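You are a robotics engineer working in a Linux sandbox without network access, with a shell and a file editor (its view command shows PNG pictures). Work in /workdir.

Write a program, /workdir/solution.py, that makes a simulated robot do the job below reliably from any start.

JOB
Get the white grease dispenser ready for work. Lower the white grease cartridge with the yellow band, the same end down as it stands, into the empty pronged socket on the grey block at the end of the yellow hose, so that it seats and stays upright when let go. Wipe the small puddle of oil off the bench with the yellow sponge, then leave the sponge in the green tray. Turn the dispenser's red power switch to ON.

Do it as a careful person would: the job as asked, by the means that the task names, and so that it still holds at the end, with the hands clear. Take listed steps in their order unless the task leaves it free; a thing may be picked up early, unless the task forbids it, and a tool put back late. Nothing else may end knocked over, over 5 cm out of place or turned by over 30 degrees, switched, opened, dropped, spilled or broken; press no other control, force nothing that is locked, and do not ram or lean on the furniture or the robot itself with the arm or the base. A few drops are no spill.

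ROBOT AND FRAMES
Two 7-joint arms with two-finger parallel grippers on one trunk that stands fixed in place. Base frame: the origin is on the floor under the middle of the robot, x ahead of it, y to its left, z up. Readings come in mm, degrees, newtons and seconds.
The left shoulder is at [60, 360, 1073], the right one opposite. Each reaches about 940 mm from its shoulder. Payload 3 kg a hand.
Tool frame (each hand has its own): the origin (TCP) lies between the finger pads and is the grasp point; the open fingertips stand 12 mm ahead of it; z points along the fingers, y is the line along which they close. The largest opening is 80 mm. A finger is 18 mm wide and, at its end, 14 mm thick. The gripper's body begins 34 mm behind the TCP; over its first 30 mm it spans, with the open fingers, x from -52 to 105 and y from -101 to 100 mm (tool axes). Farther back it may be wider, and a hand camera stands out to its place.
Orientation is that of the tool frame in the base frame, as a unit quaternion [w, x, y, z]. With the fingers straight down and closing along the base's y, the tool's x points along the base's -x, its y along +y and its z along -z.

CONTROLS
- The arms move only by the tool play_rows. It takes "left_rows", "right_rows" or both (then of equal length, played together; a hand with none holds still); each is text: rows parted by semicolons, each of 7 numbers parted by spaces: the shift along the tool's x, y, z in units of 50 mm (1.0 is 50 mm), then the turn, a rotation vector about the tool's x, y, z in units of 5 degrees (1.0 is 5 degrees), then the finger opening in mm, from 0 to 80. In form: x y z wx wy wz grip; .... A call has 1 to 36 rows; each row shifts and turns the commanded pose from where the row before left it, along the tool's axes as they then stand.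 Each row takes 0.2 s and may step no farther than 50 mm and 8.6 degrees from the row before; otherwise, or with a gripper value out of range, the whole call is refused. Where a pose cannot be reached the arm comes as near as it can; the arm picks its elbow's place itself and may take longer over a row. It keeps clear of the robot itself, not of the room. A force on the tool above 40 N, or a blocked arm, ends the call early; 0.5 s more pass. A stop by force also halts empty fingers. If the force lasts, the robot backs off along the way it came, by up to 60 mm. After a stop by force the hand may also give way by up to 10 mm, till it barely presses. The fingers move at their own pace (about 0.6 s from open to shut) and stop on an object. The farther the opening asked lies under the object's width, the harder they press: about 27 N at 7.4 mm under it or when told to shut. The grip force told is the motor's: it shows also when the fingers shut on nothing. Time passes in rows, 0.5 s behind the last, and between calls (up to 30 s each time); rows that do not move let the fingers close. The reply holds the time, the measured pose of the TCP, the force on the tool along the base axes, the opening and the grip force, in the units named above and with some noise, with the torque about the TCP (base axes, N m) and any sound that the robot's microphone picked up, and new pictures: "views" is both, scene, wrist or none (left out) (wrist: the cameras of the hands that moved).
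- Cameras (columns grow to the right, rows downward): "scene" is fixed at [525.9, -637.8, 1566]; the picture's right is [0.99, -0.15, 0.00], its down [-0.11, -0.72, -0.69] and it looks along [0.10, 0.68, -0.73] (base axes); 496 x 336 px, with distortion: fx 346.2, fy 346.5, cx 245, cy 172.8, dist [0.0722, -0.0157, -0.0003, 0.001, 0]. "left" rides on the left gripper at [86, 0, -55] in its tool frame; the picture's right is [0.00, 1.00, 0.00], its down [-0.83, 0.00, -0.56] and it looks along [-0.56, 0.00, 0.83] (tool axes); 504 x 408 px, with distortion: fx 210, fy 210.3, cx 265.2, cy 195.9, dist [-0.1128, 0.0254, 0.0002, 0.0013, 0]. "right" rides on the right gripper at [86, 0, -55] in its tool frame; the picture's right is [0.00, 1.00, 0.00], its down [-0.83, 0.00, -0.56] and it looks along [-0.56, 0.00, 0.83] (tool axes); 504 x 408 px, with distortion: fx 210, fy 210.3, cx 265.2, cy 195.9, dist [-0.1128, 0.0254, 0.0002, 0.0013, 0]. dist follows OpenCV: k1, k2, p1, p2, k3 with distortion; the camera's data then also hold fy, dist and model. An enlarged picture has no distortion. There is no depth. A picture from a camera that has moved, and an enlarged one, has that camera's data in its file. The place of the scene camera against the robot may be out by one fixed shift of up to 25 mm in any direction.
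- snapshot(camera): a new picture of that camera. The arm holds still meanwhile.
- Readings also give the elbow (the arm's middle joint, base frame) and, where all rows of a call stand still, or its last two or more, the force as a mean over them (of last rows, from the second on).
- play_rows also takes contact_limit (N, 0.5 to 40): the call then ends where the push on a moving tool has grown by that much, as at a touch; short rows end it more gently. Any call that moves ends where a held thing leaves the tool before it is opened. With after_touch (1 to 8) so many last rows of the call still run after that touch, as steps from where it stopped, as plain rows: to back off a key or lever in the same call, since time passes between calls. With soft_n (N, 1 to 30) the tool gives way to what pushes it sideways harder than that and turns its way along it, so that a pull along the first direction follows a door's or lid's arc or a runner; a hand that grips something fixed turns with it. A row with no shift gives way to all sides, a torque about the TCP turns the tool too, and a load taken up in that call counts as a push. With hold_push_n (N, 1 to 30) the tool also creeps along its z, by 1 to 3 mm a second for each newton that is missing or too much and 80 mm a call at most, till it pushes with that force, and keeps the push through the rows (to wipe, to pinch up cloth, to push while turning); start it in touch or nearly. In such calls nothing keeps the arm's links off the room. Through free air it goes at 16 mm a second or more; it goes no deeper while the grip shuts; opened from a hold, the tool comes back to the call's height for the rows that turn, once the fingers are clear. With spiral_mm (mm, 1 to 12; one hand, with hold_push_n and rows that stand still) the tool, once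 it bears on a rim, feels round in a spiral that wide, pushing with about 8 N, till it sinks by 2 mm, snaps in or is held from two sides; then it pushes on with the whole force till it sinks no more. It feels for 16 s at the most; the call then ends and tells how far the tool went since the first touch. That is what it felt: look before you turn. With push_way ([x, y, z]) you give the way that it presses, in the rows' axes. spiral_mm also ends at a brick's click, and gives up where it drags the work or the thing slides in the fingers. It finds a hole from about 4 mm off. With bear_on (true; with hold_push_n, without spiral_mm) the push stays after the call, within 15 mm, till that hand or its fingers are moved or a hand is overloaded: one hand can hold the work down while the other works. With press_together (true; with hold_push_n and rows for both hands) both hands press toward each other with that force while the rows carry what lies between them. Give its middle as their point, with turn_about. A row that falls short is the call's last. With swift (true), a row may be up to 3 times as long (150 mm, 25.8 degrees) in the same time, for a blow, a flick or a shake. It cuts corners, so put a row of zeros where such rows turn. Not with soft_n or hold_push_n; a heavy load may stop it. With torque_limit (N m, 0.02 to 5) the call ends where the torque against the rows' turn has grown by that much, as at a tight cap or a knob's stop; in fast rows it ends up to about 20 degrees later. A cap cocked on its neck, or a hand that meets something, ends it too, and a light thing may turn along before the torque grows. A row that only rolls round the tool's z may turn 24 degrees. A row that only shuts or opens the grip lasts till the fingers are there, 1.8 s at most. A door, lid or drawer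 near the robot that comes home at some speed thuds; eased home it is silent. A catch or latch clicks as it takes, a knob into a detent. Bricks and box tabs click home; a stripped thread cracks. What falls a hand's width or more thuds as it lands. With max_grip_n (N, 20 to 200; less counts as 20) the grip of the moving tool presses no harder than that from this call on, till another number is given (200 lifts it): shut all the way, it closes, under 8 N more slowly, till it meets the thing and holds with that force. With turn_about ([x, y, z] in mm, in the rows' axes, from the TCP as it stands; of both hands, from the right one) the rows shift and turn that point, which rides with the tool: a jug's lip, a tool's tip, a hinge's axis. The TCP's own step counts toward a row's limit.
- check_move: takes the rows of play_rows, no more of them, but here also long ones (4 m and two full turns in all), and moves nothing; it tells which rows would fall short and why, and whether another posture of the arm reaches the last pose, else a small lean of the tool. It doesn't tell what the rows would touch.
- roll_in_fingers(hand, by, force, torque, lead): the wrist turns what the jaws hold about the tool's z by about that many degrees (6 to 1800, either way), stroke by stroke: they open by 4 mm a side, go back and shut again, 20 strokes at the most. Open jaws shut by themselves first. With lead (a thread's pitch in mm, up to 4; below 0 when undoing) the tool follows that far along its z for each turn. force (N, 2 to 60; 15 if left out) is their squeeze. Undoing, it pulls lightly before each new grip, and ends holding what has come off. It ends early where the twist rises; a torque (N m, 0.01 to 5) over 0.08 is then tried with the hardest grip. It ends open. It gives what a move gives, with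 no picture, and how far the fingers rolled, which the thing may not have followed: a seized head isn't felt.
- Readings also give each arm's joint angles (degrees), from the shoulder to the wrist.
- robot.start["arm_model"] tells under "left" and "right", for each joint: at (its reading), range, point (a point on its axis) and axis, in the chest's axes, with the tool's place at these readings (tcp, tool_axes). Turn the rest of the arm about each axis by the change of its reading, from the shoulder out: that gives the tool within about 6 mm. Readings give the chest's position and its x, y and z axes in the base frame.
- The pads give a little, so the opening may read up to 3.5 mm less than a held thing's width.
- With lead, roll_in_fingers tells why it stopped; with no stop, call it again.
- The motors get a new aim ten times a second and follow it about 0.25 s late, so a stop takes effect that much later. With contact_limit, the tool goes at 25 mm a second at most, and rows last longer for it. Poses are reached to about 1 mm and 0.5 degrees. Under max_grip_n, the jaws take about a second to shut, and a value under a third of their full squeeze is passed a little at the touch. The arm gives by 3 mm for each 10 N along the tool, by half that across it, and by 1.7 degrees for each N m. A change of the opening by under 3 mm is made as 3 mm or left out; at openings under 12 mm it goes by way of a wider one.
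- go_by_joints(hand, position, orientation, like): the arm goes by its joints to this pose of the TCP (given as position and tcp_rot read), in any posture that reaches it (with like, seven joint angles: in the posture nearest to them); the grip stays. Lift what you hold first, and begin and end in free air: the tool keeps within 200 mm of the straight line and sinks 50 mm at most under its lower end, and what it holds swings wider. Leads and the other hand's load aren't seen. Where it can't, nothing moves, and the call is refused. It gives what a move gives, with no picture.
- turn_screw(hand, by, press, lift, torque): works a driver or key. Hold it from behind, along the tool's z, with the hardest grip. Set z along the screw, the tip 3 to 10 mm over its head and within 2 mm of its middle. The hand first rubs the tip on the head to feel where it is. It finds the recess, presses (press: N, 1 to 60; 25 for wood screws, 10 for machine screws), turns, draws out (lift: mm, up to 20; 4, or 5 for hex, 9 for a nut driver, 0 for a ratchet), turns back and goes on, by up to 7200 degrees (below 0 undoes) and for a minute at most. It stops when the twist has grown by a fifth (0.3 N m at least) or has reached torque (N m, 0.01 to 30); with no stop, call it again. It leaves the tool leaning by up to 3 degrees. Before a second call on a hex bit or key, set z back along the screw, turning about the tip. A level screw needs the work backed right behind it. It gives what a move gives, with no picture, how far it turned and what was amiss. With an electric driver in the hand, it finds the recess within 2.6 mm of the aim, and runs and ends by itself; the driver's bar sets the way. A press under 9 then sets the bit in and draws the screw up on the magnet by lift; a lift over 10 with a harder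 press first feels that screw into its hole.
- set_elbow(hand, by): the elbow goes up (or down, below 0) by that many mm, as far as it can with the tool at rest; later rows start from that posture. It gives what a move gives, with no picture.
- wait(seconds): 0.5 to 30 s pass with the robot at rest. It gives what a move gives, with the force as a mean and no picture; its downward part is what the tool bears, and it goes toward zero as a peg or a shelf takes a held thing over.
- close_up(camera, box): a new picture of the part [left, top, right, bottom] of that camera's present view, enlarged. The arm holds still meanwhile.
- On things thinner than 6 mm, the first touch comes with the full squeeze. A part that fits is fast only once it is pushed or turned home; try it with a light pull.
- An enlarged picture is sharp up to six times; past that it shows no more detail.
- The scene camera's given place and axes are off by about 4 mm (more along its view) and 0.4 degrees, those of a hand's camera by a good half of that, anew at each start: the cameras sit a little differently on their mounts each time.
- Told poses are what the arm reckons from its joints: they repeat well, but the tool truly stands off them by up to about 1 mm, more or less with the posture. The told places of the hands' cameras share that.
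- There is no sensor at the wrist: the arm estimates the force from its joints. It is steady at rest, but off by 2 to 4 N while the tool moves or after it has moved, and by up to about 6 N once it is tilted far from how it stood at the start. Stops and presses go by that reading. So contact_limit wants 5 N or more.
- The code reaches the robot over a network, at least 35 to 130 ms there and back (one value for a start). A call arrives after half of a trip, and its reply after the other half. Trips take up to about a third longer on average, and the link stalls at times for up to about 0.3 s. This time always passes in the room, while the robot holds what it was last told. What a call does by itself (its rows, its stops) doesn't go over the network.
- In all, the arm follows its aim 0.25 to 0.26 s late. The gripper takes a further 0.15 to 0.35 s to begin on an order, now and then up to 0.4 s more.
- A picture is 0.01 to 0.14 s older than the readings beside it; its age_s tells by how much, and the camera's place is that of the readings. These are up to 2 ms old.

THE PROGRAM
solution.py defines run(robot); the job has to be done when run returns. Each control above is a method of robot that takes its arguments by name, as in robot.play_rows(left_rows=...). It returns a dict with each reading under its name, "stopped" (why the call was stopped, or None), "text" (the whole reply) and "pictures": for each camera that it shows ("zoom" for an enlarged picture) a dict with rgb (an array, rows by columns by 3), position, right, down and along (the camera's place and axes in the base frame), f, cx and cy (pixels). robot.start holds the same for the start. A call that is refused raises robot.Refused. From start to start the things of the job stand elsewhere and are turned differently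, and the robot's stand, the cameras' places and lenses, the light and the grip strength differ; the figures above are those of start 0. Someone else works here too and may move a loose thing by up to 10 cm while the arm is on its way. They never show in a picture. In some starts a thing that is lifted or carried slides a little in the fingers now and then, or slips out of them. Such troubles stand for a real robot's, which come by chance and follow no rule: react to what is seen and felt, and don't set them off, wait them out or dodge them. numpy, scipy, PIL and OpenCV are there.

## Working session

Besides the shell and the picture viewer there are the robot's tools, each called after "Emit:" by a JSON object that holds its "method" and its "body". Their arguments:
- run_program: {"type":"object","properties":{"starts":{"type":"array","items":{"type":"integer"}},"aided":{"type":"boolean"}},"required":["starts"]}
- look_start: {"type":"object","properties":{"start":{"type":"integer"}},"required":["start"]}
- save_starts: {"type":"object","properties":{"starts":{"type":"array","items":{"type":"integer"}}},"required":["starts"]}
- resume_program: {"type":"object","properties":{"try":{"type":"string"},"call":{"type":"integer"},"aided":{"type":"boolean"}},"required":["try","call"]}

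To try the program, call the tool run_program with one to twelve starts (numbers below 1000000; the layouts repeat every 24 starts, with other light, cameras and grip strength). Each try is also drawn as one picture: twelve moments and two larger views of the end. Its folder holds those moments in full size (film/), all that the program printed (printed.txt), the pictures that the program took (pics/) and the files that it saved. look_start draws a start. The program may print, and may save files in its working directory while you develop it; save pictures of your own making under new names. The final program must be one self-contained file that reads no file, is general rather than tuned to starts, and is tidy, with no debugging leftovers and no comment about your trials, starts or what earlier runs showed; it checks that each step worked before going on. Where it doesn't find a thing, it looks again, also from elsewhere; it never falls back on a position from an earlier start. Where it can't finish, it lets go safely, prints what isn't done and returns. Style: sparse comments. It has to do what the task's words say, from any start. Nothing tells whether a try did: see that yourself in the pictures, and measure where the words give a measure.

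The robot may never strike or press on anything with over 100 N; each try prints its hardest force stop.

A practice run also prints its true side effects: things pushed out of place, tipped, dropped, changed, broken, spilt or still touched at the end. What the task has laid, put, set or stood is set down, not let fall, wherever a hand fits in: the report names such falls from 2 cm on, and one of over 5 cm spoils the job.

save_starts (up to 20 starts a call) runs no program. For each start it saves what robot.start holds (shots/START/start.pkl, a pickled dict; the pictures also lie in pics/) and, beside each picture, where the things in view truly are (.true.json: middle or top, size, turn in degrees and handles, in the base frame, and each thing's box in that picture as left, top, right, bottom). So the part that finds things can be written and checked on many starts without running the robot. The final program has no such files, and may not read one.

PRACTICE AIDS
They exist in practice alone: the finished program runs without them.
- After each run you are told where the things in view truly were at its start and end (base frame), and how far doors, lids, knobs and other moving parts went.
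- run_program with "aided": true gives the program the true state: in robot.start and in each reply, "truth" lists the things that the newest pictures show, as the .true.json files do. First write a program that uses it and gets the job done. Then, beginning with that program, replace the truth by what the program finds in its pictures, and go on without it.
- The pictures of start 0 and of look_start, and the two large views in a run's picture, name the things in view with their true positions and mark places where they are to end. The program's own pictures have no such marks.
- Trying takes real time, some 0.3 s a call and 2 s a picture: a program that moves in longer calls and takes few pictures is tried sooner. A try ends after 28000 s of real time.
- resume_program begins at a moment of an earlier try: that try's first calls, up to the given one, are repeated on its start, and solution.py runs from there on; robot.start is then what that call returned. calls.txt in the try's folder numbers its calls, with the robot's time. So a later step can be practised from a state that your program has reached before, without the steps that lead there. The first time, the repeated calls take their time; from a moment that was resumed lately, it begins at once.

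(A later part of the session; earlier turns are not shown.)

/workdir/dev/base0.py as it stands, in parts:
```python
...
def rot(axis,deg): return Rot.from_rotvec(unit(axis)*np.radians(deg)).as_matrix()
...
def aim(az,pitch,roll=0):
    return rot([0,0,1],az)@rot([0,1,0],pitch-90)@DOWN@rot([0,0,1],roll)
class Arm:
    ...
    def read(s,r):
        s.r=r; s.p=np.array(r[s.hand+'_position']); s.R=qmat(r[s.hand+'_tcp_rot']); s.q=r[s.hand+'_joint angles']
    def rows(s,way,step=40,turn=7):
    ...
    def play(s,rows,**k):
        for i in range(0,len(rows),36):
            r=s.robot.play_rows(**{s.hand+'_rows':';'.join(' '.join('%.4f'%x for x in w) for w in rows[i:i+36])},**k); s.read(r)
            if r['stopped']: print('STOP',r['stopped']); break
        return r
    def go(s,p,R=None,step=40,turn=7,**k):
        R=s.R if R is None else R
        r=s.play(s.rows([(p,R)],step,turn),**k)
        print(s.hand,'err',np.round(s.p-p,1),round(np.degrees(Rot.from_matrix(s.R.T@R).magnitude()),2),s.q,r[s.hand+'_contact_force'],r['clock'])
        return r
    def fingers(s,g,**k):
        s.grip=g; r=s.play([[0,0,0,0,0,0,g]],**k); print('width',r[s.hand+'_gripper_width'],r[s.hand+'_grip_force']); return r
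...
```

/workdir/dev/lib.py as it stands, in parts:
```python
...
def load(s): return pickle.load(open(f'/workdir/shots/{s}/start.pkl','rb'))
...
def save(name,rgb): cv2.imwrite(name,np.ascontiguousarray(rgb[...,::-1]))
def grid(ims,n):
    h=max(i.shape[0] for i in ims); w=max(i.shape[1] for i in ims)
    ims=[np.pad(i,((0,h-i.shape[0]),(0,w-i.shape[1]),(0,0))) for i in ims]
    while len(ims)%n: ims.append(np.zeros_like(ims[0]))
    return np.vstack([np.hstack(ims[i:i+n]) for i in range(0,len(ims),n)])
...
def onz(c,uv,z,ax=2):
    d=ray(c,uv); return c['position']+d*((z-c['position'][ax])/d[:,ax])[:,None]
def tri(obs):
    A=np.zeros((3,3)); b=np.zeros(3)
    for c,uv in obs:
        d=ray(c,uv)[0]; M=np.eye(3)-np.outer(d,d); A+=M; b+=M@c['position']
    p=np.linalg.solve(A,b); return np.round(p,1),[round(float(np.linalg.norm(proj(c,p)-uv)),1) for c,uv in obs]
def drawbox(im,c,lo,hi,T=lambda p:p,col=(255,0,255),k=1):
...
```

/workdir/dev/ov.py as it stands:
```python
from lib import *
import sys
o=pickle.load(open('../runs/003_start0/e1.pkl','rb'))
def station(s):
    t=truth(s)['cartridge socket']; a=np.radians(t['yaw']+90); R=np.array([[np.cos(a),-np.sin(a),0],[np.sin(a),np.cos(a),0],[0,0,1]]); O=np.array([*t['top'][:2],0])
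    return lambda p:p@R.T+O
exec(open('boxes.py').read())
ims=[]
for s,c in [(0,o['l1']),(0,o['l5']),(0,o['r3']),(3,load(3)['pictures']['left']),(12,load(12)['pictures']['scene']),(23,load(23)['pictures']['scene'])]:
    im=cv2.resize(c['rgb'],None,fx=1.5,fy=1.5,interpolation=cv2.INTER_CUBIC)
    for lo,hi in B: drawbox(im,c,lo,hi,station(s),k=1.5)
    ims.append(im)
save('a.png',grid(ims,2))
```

View /workdir/dev/a.png

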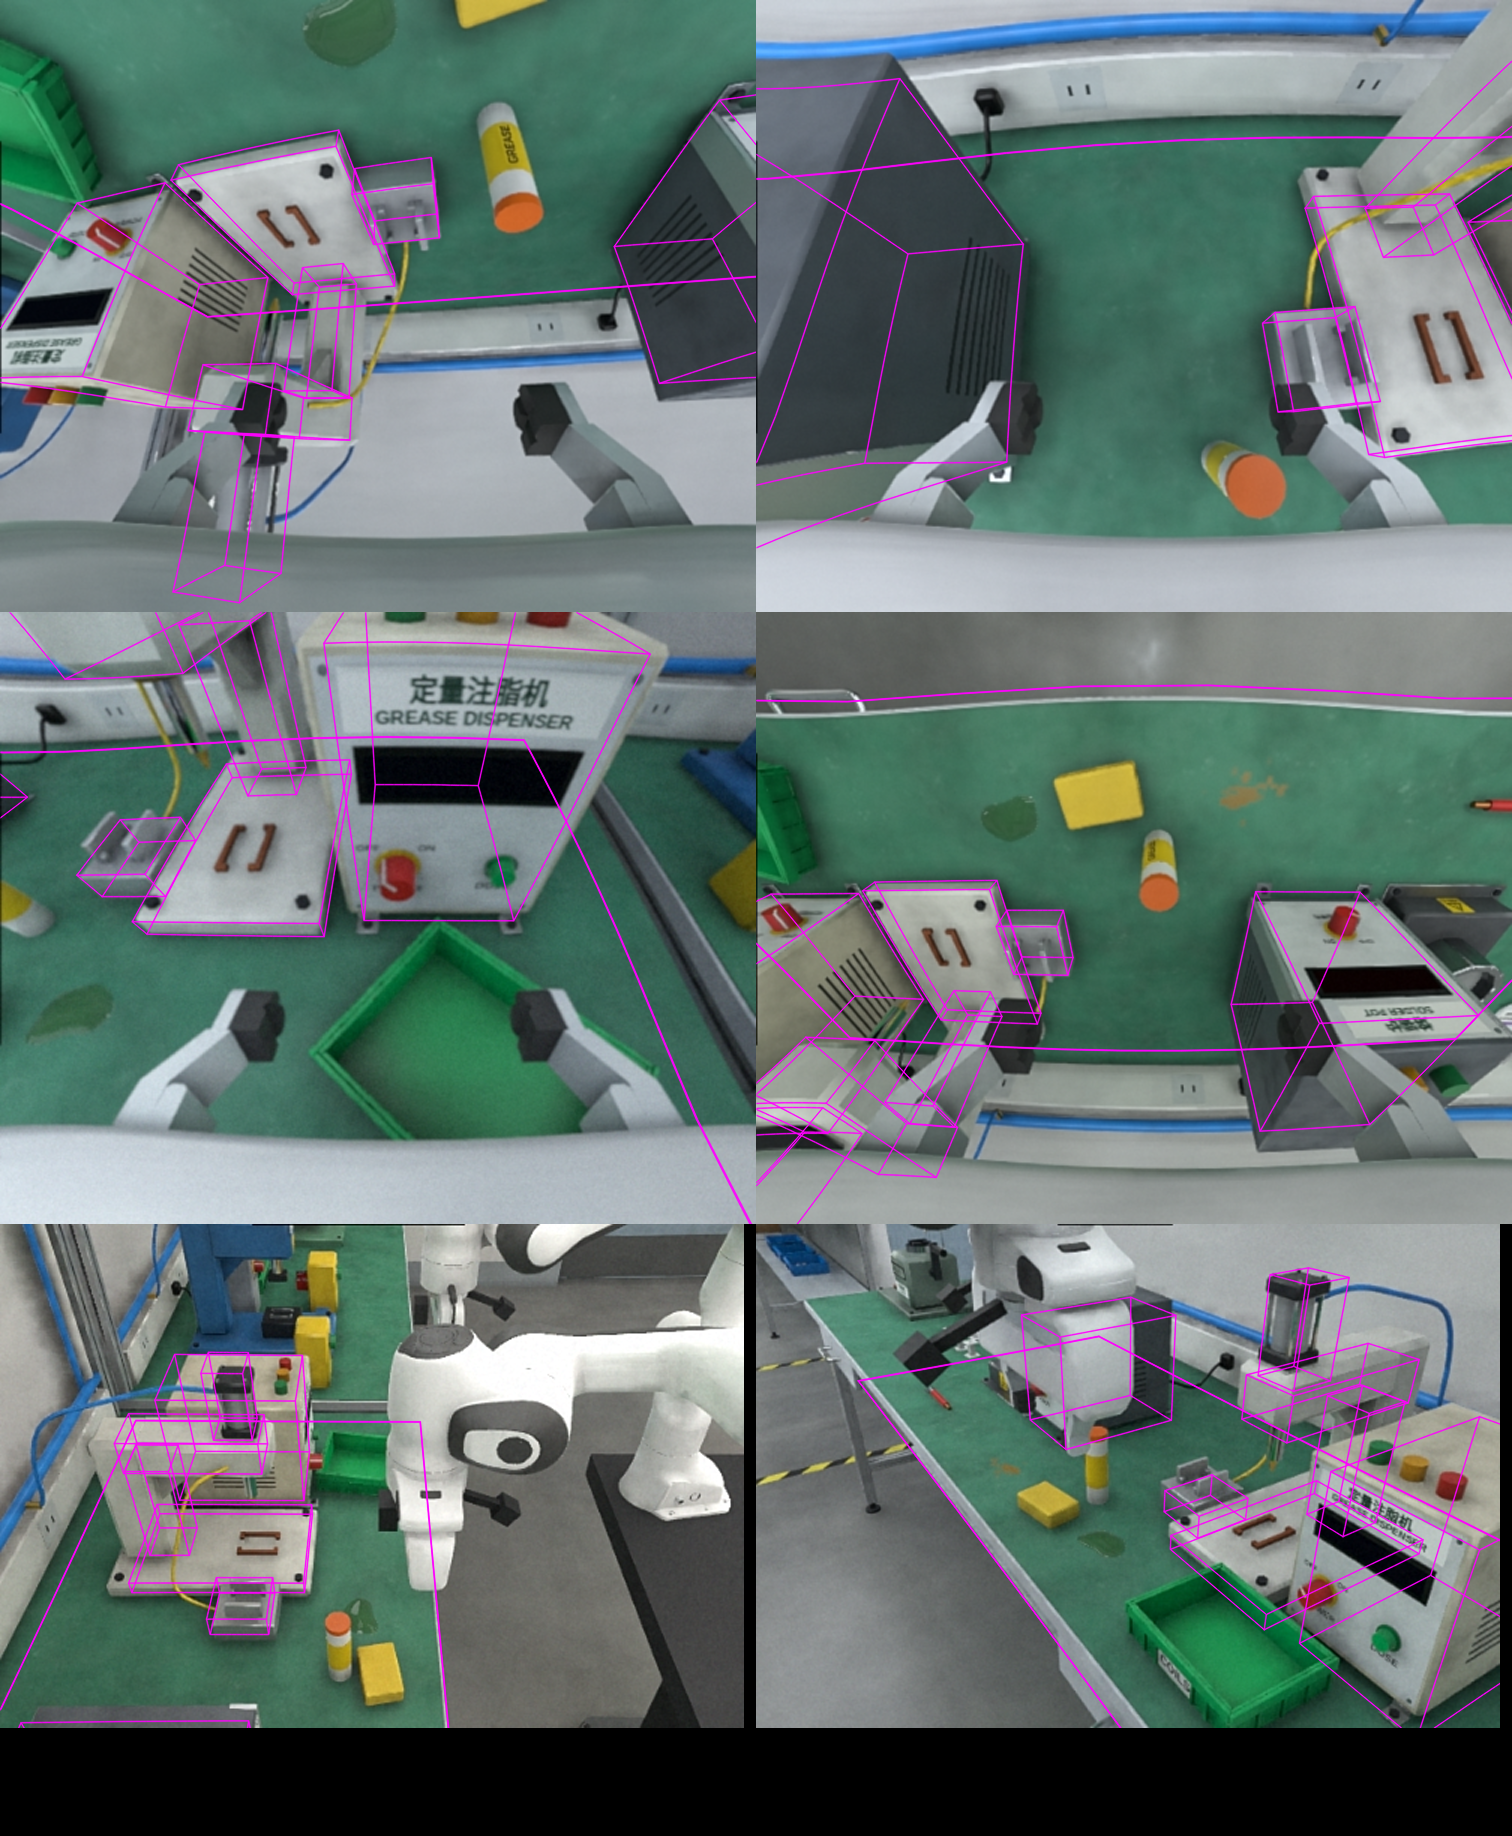

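```bash
cd /workdir/dev; python3 -c "
from lib import *
o=pickle.load(open('../runs/003_start0/e1.pkl','rb'))
S=np.array([890,115,0]); S3=np.array([890,15,0])
f=lambda x,y,ox=0,oy=0:((x-ox+.5)/1.5-.5,(y-oy+.5)/1.5-.5)
l1,l5,r3,t3=o['l1'],o['l5'],o['r3'],load(3)['pictures']['left']
np.set_printoptions(precision=0,suppress=True)
print('pot bottom far',onz(l5,f(1028,240,756),820)-S,'bottom near',onz(l5,f(1010,462,756),820)-S)
print('pot top far',onz(l5,f(890,55,756),115+325,1)-S, tri([(l5,f(890,55,756)),(l1,f(658,400))])[0]-S)
print('pot front t3',onz(t3,[f(1253,893,756,612),f(1378,893,756,612),f(1335,1040,756,612),f(1490,1030,756,612)],810,0)-S3)
print('ctrl front',onz(r3,[f(298,640,0,612),f(668,648,0,612),f(343,915,0,612),f(535,915,0,612)],810,0)-S)
print('plate',onz(l5,[f(1305,168,756),f(1372,450,756)],845)-S, onz(r3,[f(133,920,0,612),f(325,922,0,612)],845)-S)
print('head',tri([(l1,f(360,445)),(r3,f(65,680,0,612))]), onz(l1,[f(200,372),f(200,440),f(360,445),f(360,390)],850,0)-S)
print('edge',onz(t3,[f(900,712,756,612),f(1150,700,756,612),f(1400,712,756,612)],820)-S3)
print('back',onz(l5,[f(1100,125,756),f(1300,117,756)],820)-S)
print('puddle',onz(l1,[f(303,22),f(395,22),f(350,65)],820)-S,onz(t3,[f(982,815,756,612),f(1038,815,756,612),f(1010,795,756,612),f(1010,838,756,612)],820)-S3)
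print('hose',tri([(o['l4'],(275,120)),(o['l2'],(277,200))])[0]-S, tri([(o['l4'],(441,58)),(o['l2'],(186,343))])[0]-S)
print('lamps',tri([(o['r3'],(270,3)),(o['l1'],(60,264))])[0]-S)
"
cat > boxes.py <<'E'
B=[((-80,-465,820),(180,-265,1060)),((-100,-245,820),(240,-45,845)),((-45,-190,1035),(240,-100,1105)),((-30,-175,1100),(30,-115,1230)),((-80,325,820),(175,490,1060)),((-48,-44,820),(48,44,860)),((150,-190,845),(240,-100,1040)),((-315,-560,819),(380,900,820))]
E
sed -i "s/for s,c in .*/for s,c in [(0,o['l2']),(0,o['l4']),(13,load(13)['pictures']['left']),(17,load(17)['pictures']['scene'])]:/" ov.py; python3 ov.py
```

```text
pot bottom far [[175. 319. 820.]] bottom near [[-81. 321. 820.]]
pot top far [[ 177.  325. 1051.]] [ 151.  307. 1064.]
pot front t3 [[ -80.  321.  825.]
 [ -80.  513.  824.]
 [ -80.  332. 1057.]
 [ -80.  482. 1056.]]
ctrl front [[ -80. -273. 1062.]
 [ -80. -453. 1063.]
 [ -80. -264.  829.]
 [ -80. -466.  830.]]
plate [[246. -47. 845.]
 [-92. -34. 845.]] [[ -98.  -46.  845.]
 [ -99. -251.  845.]]
head (array([ 902.,   68., 1066.]), [30.1, 79.9]) [[ -40. -186. 1048.]
 [ -40. -169. 1108.]
 [ -40.  -23. 1106.]
 [ -40.  -24. 1064.]]
edge [[-316. -103.  820.]
 [-315.  176.  820.]
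 [-314.  452.  820.]]
back [[370. 228. 820.]
 [373. -85. 820.]]
puddle [[-198.  -40.  820.]
 [-184.   30.  820.]
 [-159.  -14.  820.]] [[-195.  -39.  820.]
 [-192.   35.  820.]
 [-218.    4.  820.]
 [-163.   -9.  820.]]
hose [150. -24. 868.] [  19.  -96. 1069.]
lamps [ -41. -324. 1068.]
```

View /workdir/dev/a.png

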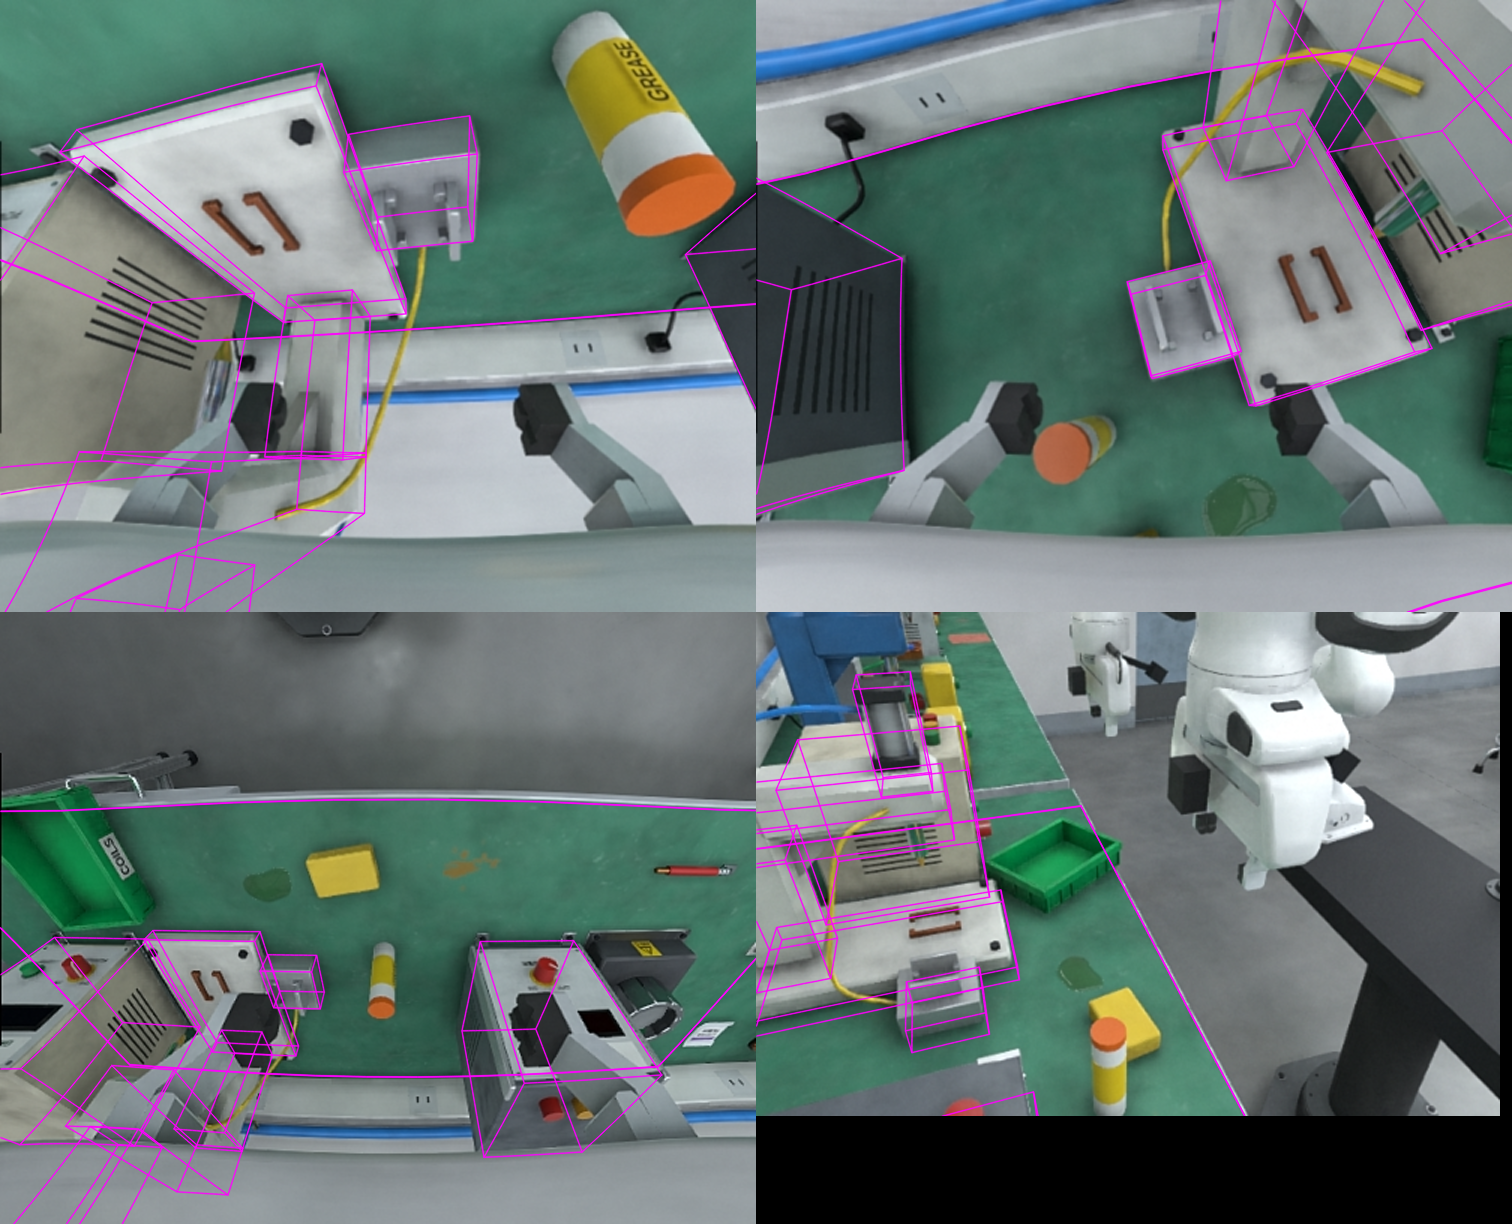

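```bash
cd /workdir/dev; cat > kin0.py <<'E'
from lib import *
exec(open('base0.py').read())
class Kin:
    def __init__(s,start,hand):
        m=start['arm_model'][hand]; C=np.array(start['chest axes'],float).T; o=np.array(start['chest position'])
        s.at=np.radians(m['at']); s.lim=np.radians(m['range']); s.pt=np.array(m['point'])@C.T+o; s.ax=np.array(m['axis'])@C.T
        s.ax/=np.linalg.norm(s.ax,axis=1)[:,None]
        s.tcp=C@m['tcp']+o; s.R=C@np.array(m['tool_axes']).T
    def fk(s,q):
        R=np.eye(3); t=np.zeros(3); P=[]; A=[]
        M=Rot.from_rotvec(s.ax*(q-s.at)[:,None]).as_matrix()
        for i in range(7):
            P.append(R@s.pt[i]+t); A.append(R@s.ax[i])
            t=t+R@(s.pt[i]-M[i]@s.pt[i]); R=R@M[i]
        return R@s.tcp+t,R@s.R,np.array(P),np.array(A)
    def ik(s,q,p,R,W=np.ones(7),home=None,k=0,n=8):
        for _ in range(n):
            p0,R0,P,A=s.fk(q)
            e=np.r_[(p-p0)/300,Rot.from_matrix(R@R0.T).as_rotvec()]
            J=np.vstack([np.cross(A,p0-P).T/300,A.T])*W
            Ji=J.T@np.linalg.inv(J@J.T+1e-4*np.eye(6))
            d=W*(Ji@e)
            if home is not None: d+=k*(np.eye(7)-Ji@J)@(home-q)
            q=np.clip(q+d,*s.lim.T)
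        return q
    def follow(s,q,p,R,**k):
        p0,R0,_,_=s.fk(q); w=Rot.from_matrix(R0.T@R).as_rotvec()
        n=int(max(np.linalg.norm(p-p0)/20,np.linalg.norm(w)/.06))+1
        for i in range(1,n+1): q=s.ik(q,p0+(p-p0)*i/n,R0@Rot.from_rotvec(w*i/n).as_matrix(),n=3,**k)
        return q
if __name__=='__main__':
    np.set_printoptions(precision=1,suppress=True,linewidth=150)
    st=load(0)
    data={'left':[([700,150,1100],aim(-10,60),[10.1, 8.3, 8.6, 114.2, -10.6, 28.2, 16.0]),([800,115,1020],aim(-10,60),[13.3, 31.8, 6.1, 91.4, -15.6, 28.2, 19.7]),([700,200,1100],aim(-10,60),[5.3, 5.9, 8.9, 118.0, -7.2, 25.9, 9.7]),([700,200,1100],aim(-10,45,-90),[17.4, 5.3, -5.1, 126.3, -14.9, 3.7, 107.0])],
    'right':[([650,-206,1000],aim(0,70),[7.5, 8.0, 7.5, 125.8, -12.7, 27.6, 25.0]),([730,-206,960],aim(0,55),[16.7, 22.8, -6.9, 117.2, -35.3, 6.9, 45.0]),([650,-206,1050],aim(0,55),[17.1, 1.9, -4.2, 131.7, -31.3, 14.1, 41.1]),([650,-206,1050],aim(0,40,-90),[15.6, 3.6, -7.1, 127.2, -94.7, 6.3, 10.8]),([650,-206,1000],aim(0,20,-180),[20.4, 7.2, -4.4, 130.4, -149.7, 30.3, -20.9]),([750,-206,930],aim(0,20,-180),[17.1, 28.4, -3.7, 109.8, -154.4, 29.7, -16.2])]}
    for h,D in data.items():
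        K=Kin(st,h); q=K.at
        for p,R,qq in D:
            q1=K.follow(q,np.array(p,float),R); q=np.radians(qq)
            print(h,np.degrees(q1),np.array(qq),K.fk(q)[0]-p)
E
python3 kin0.py
```

```text
left [ 10.2   8.4   8.4 114.2 -11.3  28.2  16.8] [ 10.1   8.3   8.6 114.2 -10.6  28.2  16. ] [-0.1 -0.7  0.9]
left [ 13.1  31.6   6.3  91.8 -15.4  27.7  19.4] [ 13.3  31.8   6.1  91.4 -15.6  28.2  19.7] [ 0.6  0.1 -0.3]
left [  4.8   6.    9.5 117.6  -6.6  26.7   9.1] [  5.3   5.9   8.9 118.   -7.2  25.9   9.7] [-0.   0.7 -0.6]
left [ 17.6   5.3  -5.6 126.3 -17.4   3.7 109.2] [ 17.4   5.3  -5.1 126.3 -14.9   3.7 107. ] [ 0.5  0.5 -0.2]
right [  7.5   8.1   7.4 126.  -13.2  27.2  25.5] [  7.5   8.    7.5 125.8 -12.7  27.6  25. ] [-0.   0.8  1.1]
right [ 15.7  22.6  -5.9 117.2 -35.1   7.1  44.7] [ 16.7  22.8  -6.9 117.2 -35.3   6.9  45. ] [ 0.2 -0.2 -1.2]
right [ 16.6   1.8  -3.7 131.7 -31.3  14.2  41.2] [ 17.1   1.9  -4.2 131.7 -31.3  14.1  41.1] [ 0.1 -0.1 -0.5]
right [ 16.1   3.5  -7.6 127.3 -94.2   6.3  10.1] [ 15.6   3.6  -7.1 127.2 -94.7   6.3  10.8] [ 0.2 -0.4 -0.2]
right [  21.2    7.2   -5.2  130.5 -149.5   30.3  -20.7] [  20.4    7.2   -4.4  130.4 -149.7   30.3  -20.9] [0.5 0.2 0.4]
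right [  17.5   28.5   -4.1  109.8 -154.4   29.7  -15.9] [  17.1   28.4   -3.7  109.8 -154.4   29.7  -16.2] [0.2 0.2 0.7]
```

```bash
cd /workdir/dev; cat > e2.py <<'E'
def run(robot):
    L=Arm(robot,'left'); R=Arm(robot,'right'); out={}
    def shot(n,a,b,box):
        out[n]=(robot.close_up(camera=a.hand,box=box)['pictures']['zoom'],b.p.copy(),b.R.copy())
    R.go([400,-250,1100],aim(0,90))
    L.go([400,330,1230],aim(-60,70))
    L.go([400,250,1230],aim(-90,34))
    shot('a',L,R,[165,100,365,262])
    R.go([400,-250,1100],aim(90,90)); shot('b',L,R,[165,100,365,262])
    R.go([400,-250,1100],aim(0,90))
    R.go([400,-250,1100],aim(-90,90)); shot('c',L,R,[165,100,365,262])
    L.go([400,330,1230],aim(-60,70))
    L.go([400,250,1100],aim(0,90))
    R.go([400,-330,1230],aim(0,90))
    R.go([400,-330,1230],aim(60,70))
    R.go([400,-250,1230],aim(90,34)); shot('d',R,L,[165,100,365,262])
    L.go([400,250,1100],aim(-90,90)); shot('e',R,L,[165,100,365,262])
    L.fingers(0); L.fingers(0); shot('f',R,L,[225,190,305,255])
    pickle.dump(out,open('e2.pkl','wb'))
E
cat base0.py e2.py > ../solution.py
```

```text
(no output)
```

Emit:
{"method": "run_program", "body": {"starts": [0]}}

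```text
start 0: the program ran to its end; ended at 34 s after 20 calls; force stops 0; side effects: none; picture: runs/004_start0/film.png
truly, at the start (base frame, mm): grease cartridge middle [803.0, 225.0, 882.0], turned -93.0 degrees; cartridge socket top [890.0, 115.0, 860.0], turned -90.0 degrees; sponge middle [670.0, 230.0, 835.0]; parts tray middle [660.0, -268.0, 845.0], turned 49.0 degrees; grease dispenser power switch middle [795.0, -206.0, 905.0], turned to 0.0 degrees (shut 0.0, open 90.0); solder pot power switch middle [795.0, 520.0, 905.0], turned to 0.0 degrees (shut 0.0, open 90.0); grease dispenser dose button middle [801.0, -294.0, 905.0], slid to -0.0 (shut 0.0, open 2.0)
truly, at the end (base frame, mm): grease cartridge middle [803.0, 225.0, 882.0], turned -93.0 degrees; cartridge socket top [890.0, 115.0, 860.0], turned -90.0 degrees; sponge middle [670.0, 230.0, 835.0]; parts tray middle [660.0, -268.0, 845.0], turned 49.0 degrees; grease dispenser power switch middle [795.0, -206.0, 905.0], turned to 0.0 degrees (shut 0.0, open 90.0)
truly, parts that move: grease dispenser power switch turns from 0 (shut) to 90 (open) degrees: 0 at the start, 0 to 0 on the way, 0 at the end; solder pot power switch turns from 0 (shut) to 90 (open) degrees: 0 at the start, 0 to 0 on the way, 0 at the end; grease dispenser dose button slides from 0 (shut) to 2 (open) mm: -0 at the start, -0 to -0 on the way, -0 at the end
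right err [-0.3  0.  -0.1] 0.11 [11.0, -36.0, 6.0, 148.2, 3.9, 67.6, 14.4] [1.5, 1.1, -0.9] 1.5
left err [0.4 0.6 0.3] 0.14 [15.7, -47.6, -13.8, 139.6, 6.3, 75.6, -55.8] [2.0, 0.9, 1.8] 4.2
left err [ 0.  -1.  -0.3] 0.21 [38.1, -50.2, -33.8, 144.9, 31.4, 69.3, -86.9] [4.1, 2.8, 3.4] 6.2
right err [-0.3  0.4 -0.2] 0.18 [29.9, -36.2, -10.5, 148.0, -6.7, 68.0, -66.2] [0.3, 2.6, -1.8] 9.5
right err [ 0.1  0.4 -0.6] 0.38 [10.2, -35.8, 6.8, 148.2, 4.2, 67.5, 14.5] [-0.5, -0.2, 0.4] 12.9
right err [-0.4 -0.4 -0.1] 0.2 [-9.3, -39.0, 23.6, 147.6, 15.5, 69.8, 93.9] [2.2, 0.8, -1.5] 16.2
left err [-0.5  1.3  0.7] 0.23 [15.5, -47.9, -13.5, 139.7, 6.2, 75.6, -55.7] [1.6, 1.2, 1.0] 18.3
left err [-0.5  0.  -0.2] 0.16 [1.0, -36.9, 14.9, 148.0, 9.5, 68.3, 9.6] [0.5, 0.8, 2.8] 20.7
right err [-0.3  0.6 -0.1] 0.26 [8.1, -39.1, -2.1, 131.5, -1.2, 87.4, 6.5] [0.1, 0.7, -1.5] 24.0
right err [0.4 0.1 0.1] 0.27 [26.7, -50.3, -20.8, 139.7, -1.1, 75.1, -48.6] [1.4, 2.0, -0.2] 26.4
right err [-0.1 -0.8  0.4] 0.38 [50.0, -58.3, -41.4, 146.0, 20.1, 64.1, -77.1] [-0.5, -1.3, 1.1] 28.4
left err [-0.3 -0.8 -0.4] 0.4 [20.9, -35.6, -2.7, 148.2, -1.3, 67.5, -70.9] [-0.2, 2.0, 0.5] 31.7
width 0.0 20.8
width 0.0 20.9
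```

```bash
cd /workdir/dev; cat > ov2.py <<'E'
from lib import *
o=pickle.load(open('../runs/004_start0/e2.pkl','rb'))
H=[((-22,-101,-60),(22,101,-34)),((-32,-101,-103),(32,101,-60)),((-52,-22,-95),(-25,22,-35)),((67,-22,-78),(105,22,-34)),((-45,-85,-160),(45,85,-103)),((-50,-50,-290),(50,50,-160)),((-10,40,-34),(10,54,12)),((-10,-54,-34),(10,-40,12))]
ims=[]
for k in 'abcde':
    c,p,R=o[k]; im=cv2.resize(c['rgb'],None,fx=1.3,fy=1.3,interpolation=cv2.INTER_CUBIC)
    for lo,hi in H: drawbox(im,c,lo,hi,lambda q:q@R.T+p,k=1.3)
    ims.append(im)
ims.append(o['f'][0]['rgb'])
save('a.png',grid(ims,3))
E
python3 ov2.py
```

```text
(no output)
```

View /workdir/dev/a.png

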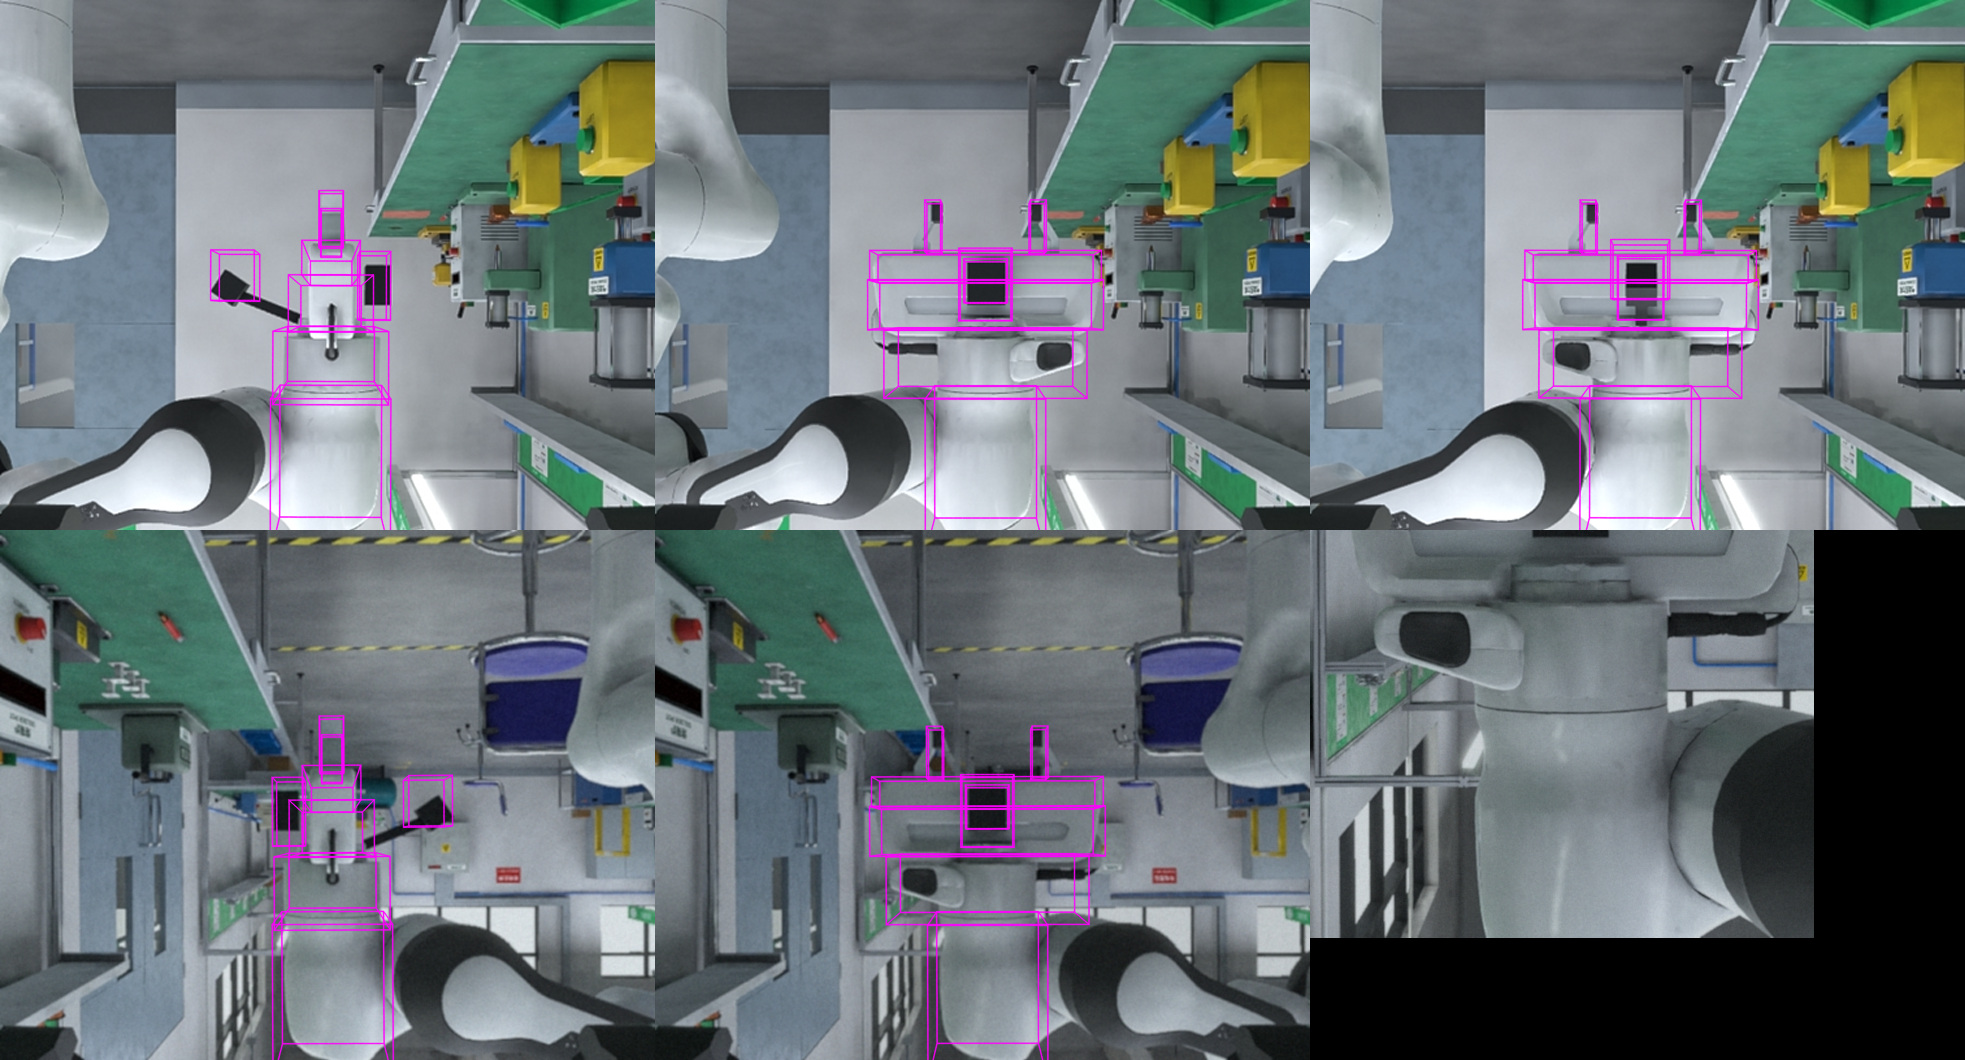

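```bash
cd /workdir/dev; cat > e3.py <<'E'
def run(robot):
    L=Arm(robot,'left'); R=Arm(robot,'right'); out={}
    def shot(n,a,box=None):
        r=robot.snapshot(camera=a.hand); out[n]=r['pictures'][a.hand]
        if box: out[n+'z']=robot.close_up(camera=a.hand,box=box)['pictures']['zoom']
    A=aim(-12,40); g=np.array([803,225,927.])
    L.go(g-A[:,2]*110,A); shot('c1',L)
    L.go(g-A[:,2]*50,A); shot('c2',L)
    L.go(g,A,step=10); shot('c3',L)
    L.fingers(0); L.fingers(0); shot('c4',L)
    L.go(g+[0,0,85],A,step=20); shot('c5',L)
    A=aim(-16,40); s=np.array([890,115,927+40.])
    L.go(s+[0,0,45],A,step=20); shot('c6',L)
    r=L.go(s-[0,0,5],A,step=5,contact_limit=8); print(r['text']); shot('c7',L)
    L.fingers(70); L.go(L.p-A[:,2]*80,A,step=15); shot('c8',L)
    L.grip=80
    L.go([670,230,1000],aim(-80,90)); shot('s1',L)
    L.go([670,230,842],aim(-80,90),step=20); shot('s2',L)
    L.fingers(0,max_grip_n=20); L.fingers(0); shot('s3',L)
    L.go([670,230,900],aim(-80,90),step=20)
    L.go([697,113,900],aim(-90,90),step=20); shot('s4',L)
    L.go([697,113,850],aim(-90,90),step=20)
    r=L.go([697,113,836],aim(-90,90),step=3,contact_limit=5); print(r['stopped'],L.p)
    p=L.p.copy(); Q=L.R
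    r=L.play(L.rows([(p+[0,30,0],Q),(p+[0,-30,0],Q),(p,Q)],step=10),hold_push_n=6); print(r['text'])
    L.go([697,113,950],aim(-90,90),step=20); shot('s5',L)
    L.go([697,200,950],aim(-90,90),step=20); shot('s6',L,[165,100,365,262])
    L.go([600,300,1050],aim(-90,90))
    k=np.array([791,-206,905.]); A=aim(0,50)
    R.grip=50
    R.go(k-A[:,2]*120,A); shot('k0',R,[205,130,325,227])
    for i in range(3):
        B=rot([1,0,0],-18)@A
        R.go(k-B[:,2]*30,B); R.go(k,B,step=8); shot('k%da'%i,R)
        R.fingers(0); R.fingers(0)
        for j in range(4):
            r=R.go(k,rot([1,0,0],-18+9*(j+1))@A,turn=3); print(r['right_wrist_torque'],r['text'].split('\n')[-3:])
        R.fingers(50); R.go(k-A[:,2]*30,A); shot('k%db'%i,R,[205,160,325,257])
    R.go(k-A[:,2]*150,A)
    pickle.dump(out,open('e3.pkl','wb'))
E
cat base0.py e3.py > ../solution.py
```

```text
(no output)
```

Emit:
{"method": "run_program", "body": {"starts": [0]}}

```text
start 0: the program ran to its end; ended at 90 s after 80 calls; force stops 0; side effects: flux sponge is still touched; flux sponge was laid on the spill, not wiped over it; picture: runs/005_start0/film.png
truly, at the start (base frame, mm): grease cartridge middle [803.0, 225.0, 882.0], turned -93.0 degrees; cartridge socket top [890.0, 115.0, 860.0], turned -90.0 degrees; sponge middle [670.0, 230.0, 835.0]; parts tray middle [660.0, -268.0, 845.0], turned 49.0 degrees; grease dispenser power switch middle [795.0, -206.0, 905.0], turned to 0.0 degrees (shut 0.0, open 90.0); solder pot power switch middle [795.0, 520.0, 905.0], turned to 0.0 degrees (shut 0.0, open 90.0); grease dispenser dose button middle [801.0, -294.0, 905.0], slid to -0.0 (shut 0.0, open 2.0)
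truly, at the end (base frame, mm): grease cartridge middle [891.0, 114.0, 922.0], turned -98.0 degrees; cartridge socket top [890.0, 115.0, 860.0], turned -90.0 degrees; sponge middle [600.0, 301.0, 1040.0]; parts tray middle [660.0, -268.0, 845.0], turned 49.0 degrees; grease dispenser power switch middle [795.0, -206.0, 905.0], turned to 90.0 degrees (shut 0.0, open 90.0); grease dispenser dose button middle [801.0, -294.0, 905.0], slid to -0.0 (shut 0.0, open 2.0); grease dispenser grease nozzle middle [890.0, -30.0, 1025.0], slid to -0.0 (shut 0.0, open 77.0); coil bench right drawer middle [709.0, -170.0, 721.0], slid to 0.0 (shut 0.0, open 336.0); solder pot power switch middle [795.0, 520.0, 905.0], turned to 0.0 degrees (shut 0.0, open 90.0)
truly, parts that move: grease dispenser power switch turns from 0 (shut) to 90 (open) degrees: 0 at the start, 0 to 90 on the way, 90 at the end; solder pot power switch turns from 0 (shut) to 90 (open) degrees: 0 at the start, 0 to 0 on the way, 0 at the end; grease dispenser dose button slides from 0 (shut) to 2 (open) mm: -0 at the start, -0 to -0 on the way, -0 at the end; grease dispenser grease nozzle slides from 0 (shut) to 77 (open) mm: -0 at the start, -0 to -0 on the way, -0 at the end; coil bench right drawer slides from 0 (shut) to 336 (open) mm: 0 at the start, 0 to 0 on the way, 0 at the end
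of: [150.0, -280.0]", 'chest position: [-0.1, -0.0, 1073.0]', 'chest axes: [[1.0, 0.0, 0.0002], [0.0, 1.0, -0.0001], [-0.0002, 0.0001, 1.0]]']
right err [-0.3 -0.4  1.3] 0.15 [4.5, 38.4, 1.7, 102.7, -49.7, -3.0, 59.3] [-5.3, 3.4, 4.8] 70.0
[-0.12, 0.23, -0.6] ["right joints allow a turn about the tool's z of: [160.0, -280.0]", 'chest position: [-0.2, -0.0, 1073.0]', 'chest axes: [[1.0, 0.0, 0.0003], [0.0, 1.0, -0.0001], [-0.0003, 0.0001, 1.0]]']
right err [-0.4 -0.5  1.4] 0.06 [-6.8, 40.8, 13.5, 103.4, -47.0, -6.5, 55.3] [-5.3, 0.6, 7.6] 71.2
[0.01, 0.07, -0.44] ["right joints allow a turn about the tool's z of: [170.0, -280.0]", 'chest position: [-0.3, -0.2, 1073.0]', 'chest axes: [[1.0, 0.0, 0.0004], [0.0, 1.0, 0.0001], [-0.0004, -0.0001, 1.0]]']
width 49.9 0.0
right err [ 1.8 -0.3 -4.8] 0.47 [14.4, 33.3, -7.8, 106.2, -54.2, 1.8, 62.5] [0.9, 1.1, 0.1] 74.1
right err [ 0.7 -0.2  0.3] 0.48 [26.1, 33.1, -15.7, 103.4, -62.2, 17.2, 65.6] [-0.1, 0.3, -2.3] 75.5
right err [-1.2  0.5 -0.2] 0.46 [24.7, 37.8, -15.7, 99.2, -61.9, 15.7, 64.7] [-0.9, 0.4, 0.4] 77.0
width 30.8 27.1
width 30.8 27.6
right err [-1.3  0.  -0.4] 0.32 [20.0, 37.6, -12.7, 100.6, -58.1, 8.1, 64.5] [-4.4, -5.6, 1.7] 81.0
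[0.09, 0.43, 0.4] ["right joints allow a turn about the tool's z of: [150.0, -280.0]", 'chest position: [-0.1, -0.2, 1073.0]', 'chest axes: [[1.0, 0.0, 0.0002], [0.0, 1.0, 0.0002], [-0.0002, -0.0002, 1.0]]']
right err [-1.3  0.  -0.4] 0.26 [14.1, 37.7, -7.7, 101.8, -53.4, 2.0, 62.3] [-10.4, -4.0, 0.7] 82.2
[-0.12, 0.07, 0.15] ['chest position: [-0.2, -0.3, 1073.0]', 'chest axes: [[1.0, 0.0, 0.0003], [0.0, 1.0, 0.0002], [-0.0003, -0.0002, 1.0]]', 'heard: click']
right err [-1.   0.1 -0.2] 0.96 [6.4, 38.3, -0.1, 102.8, -48.8, -2.6, 59.5] [-13.2, -3.5, -0.2] 83.6
[-0.47, 0.17, -0.09] ["right joints allow a turn about the tool's z of: [160.0, -280.0]", 'chest position: [-0.3, -0.2, 1073.0]', 'chest axes: [[1.0, 0.0, 0.0004], [0.0, 1.0, 0.0001], [-0.0004, -0.0001, 1.0]]']
right err [-0.7  0.1 -1.3] 0.26 [-6.1, 40.9, 13.0, 103.5, -46.0, -6.5, 54.7] [-12.6, -1.6, 0.8] 85.1
[-0.52, 0.0, -0.08] ["right joints allow a turn about the tool's z of: [170.0, -280.0]", 'chest position: [-0.2, -0.2, 1073.0]', 'chest axes: [[1.0, 0.0, 0.0003], [0.0, 1.0, 0.0001], [-0.0003, -0.0001, 1.0]]']
width 49.9 0.1
right err [4.1 1.1 2. ] 1.1 [14.5, 33.0, -7.9, 106.2, -52.0, 1.4, 61.4] [-0.2, 0.6, -1.0] 88.1
right err [ 0.4 -0.9 -0.7] 0.32 [13.5, 11.8, -4.0, 124.1, -48.8, 7.2, 56.3] [1.8, -0.2, 0.4] 89.7
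```

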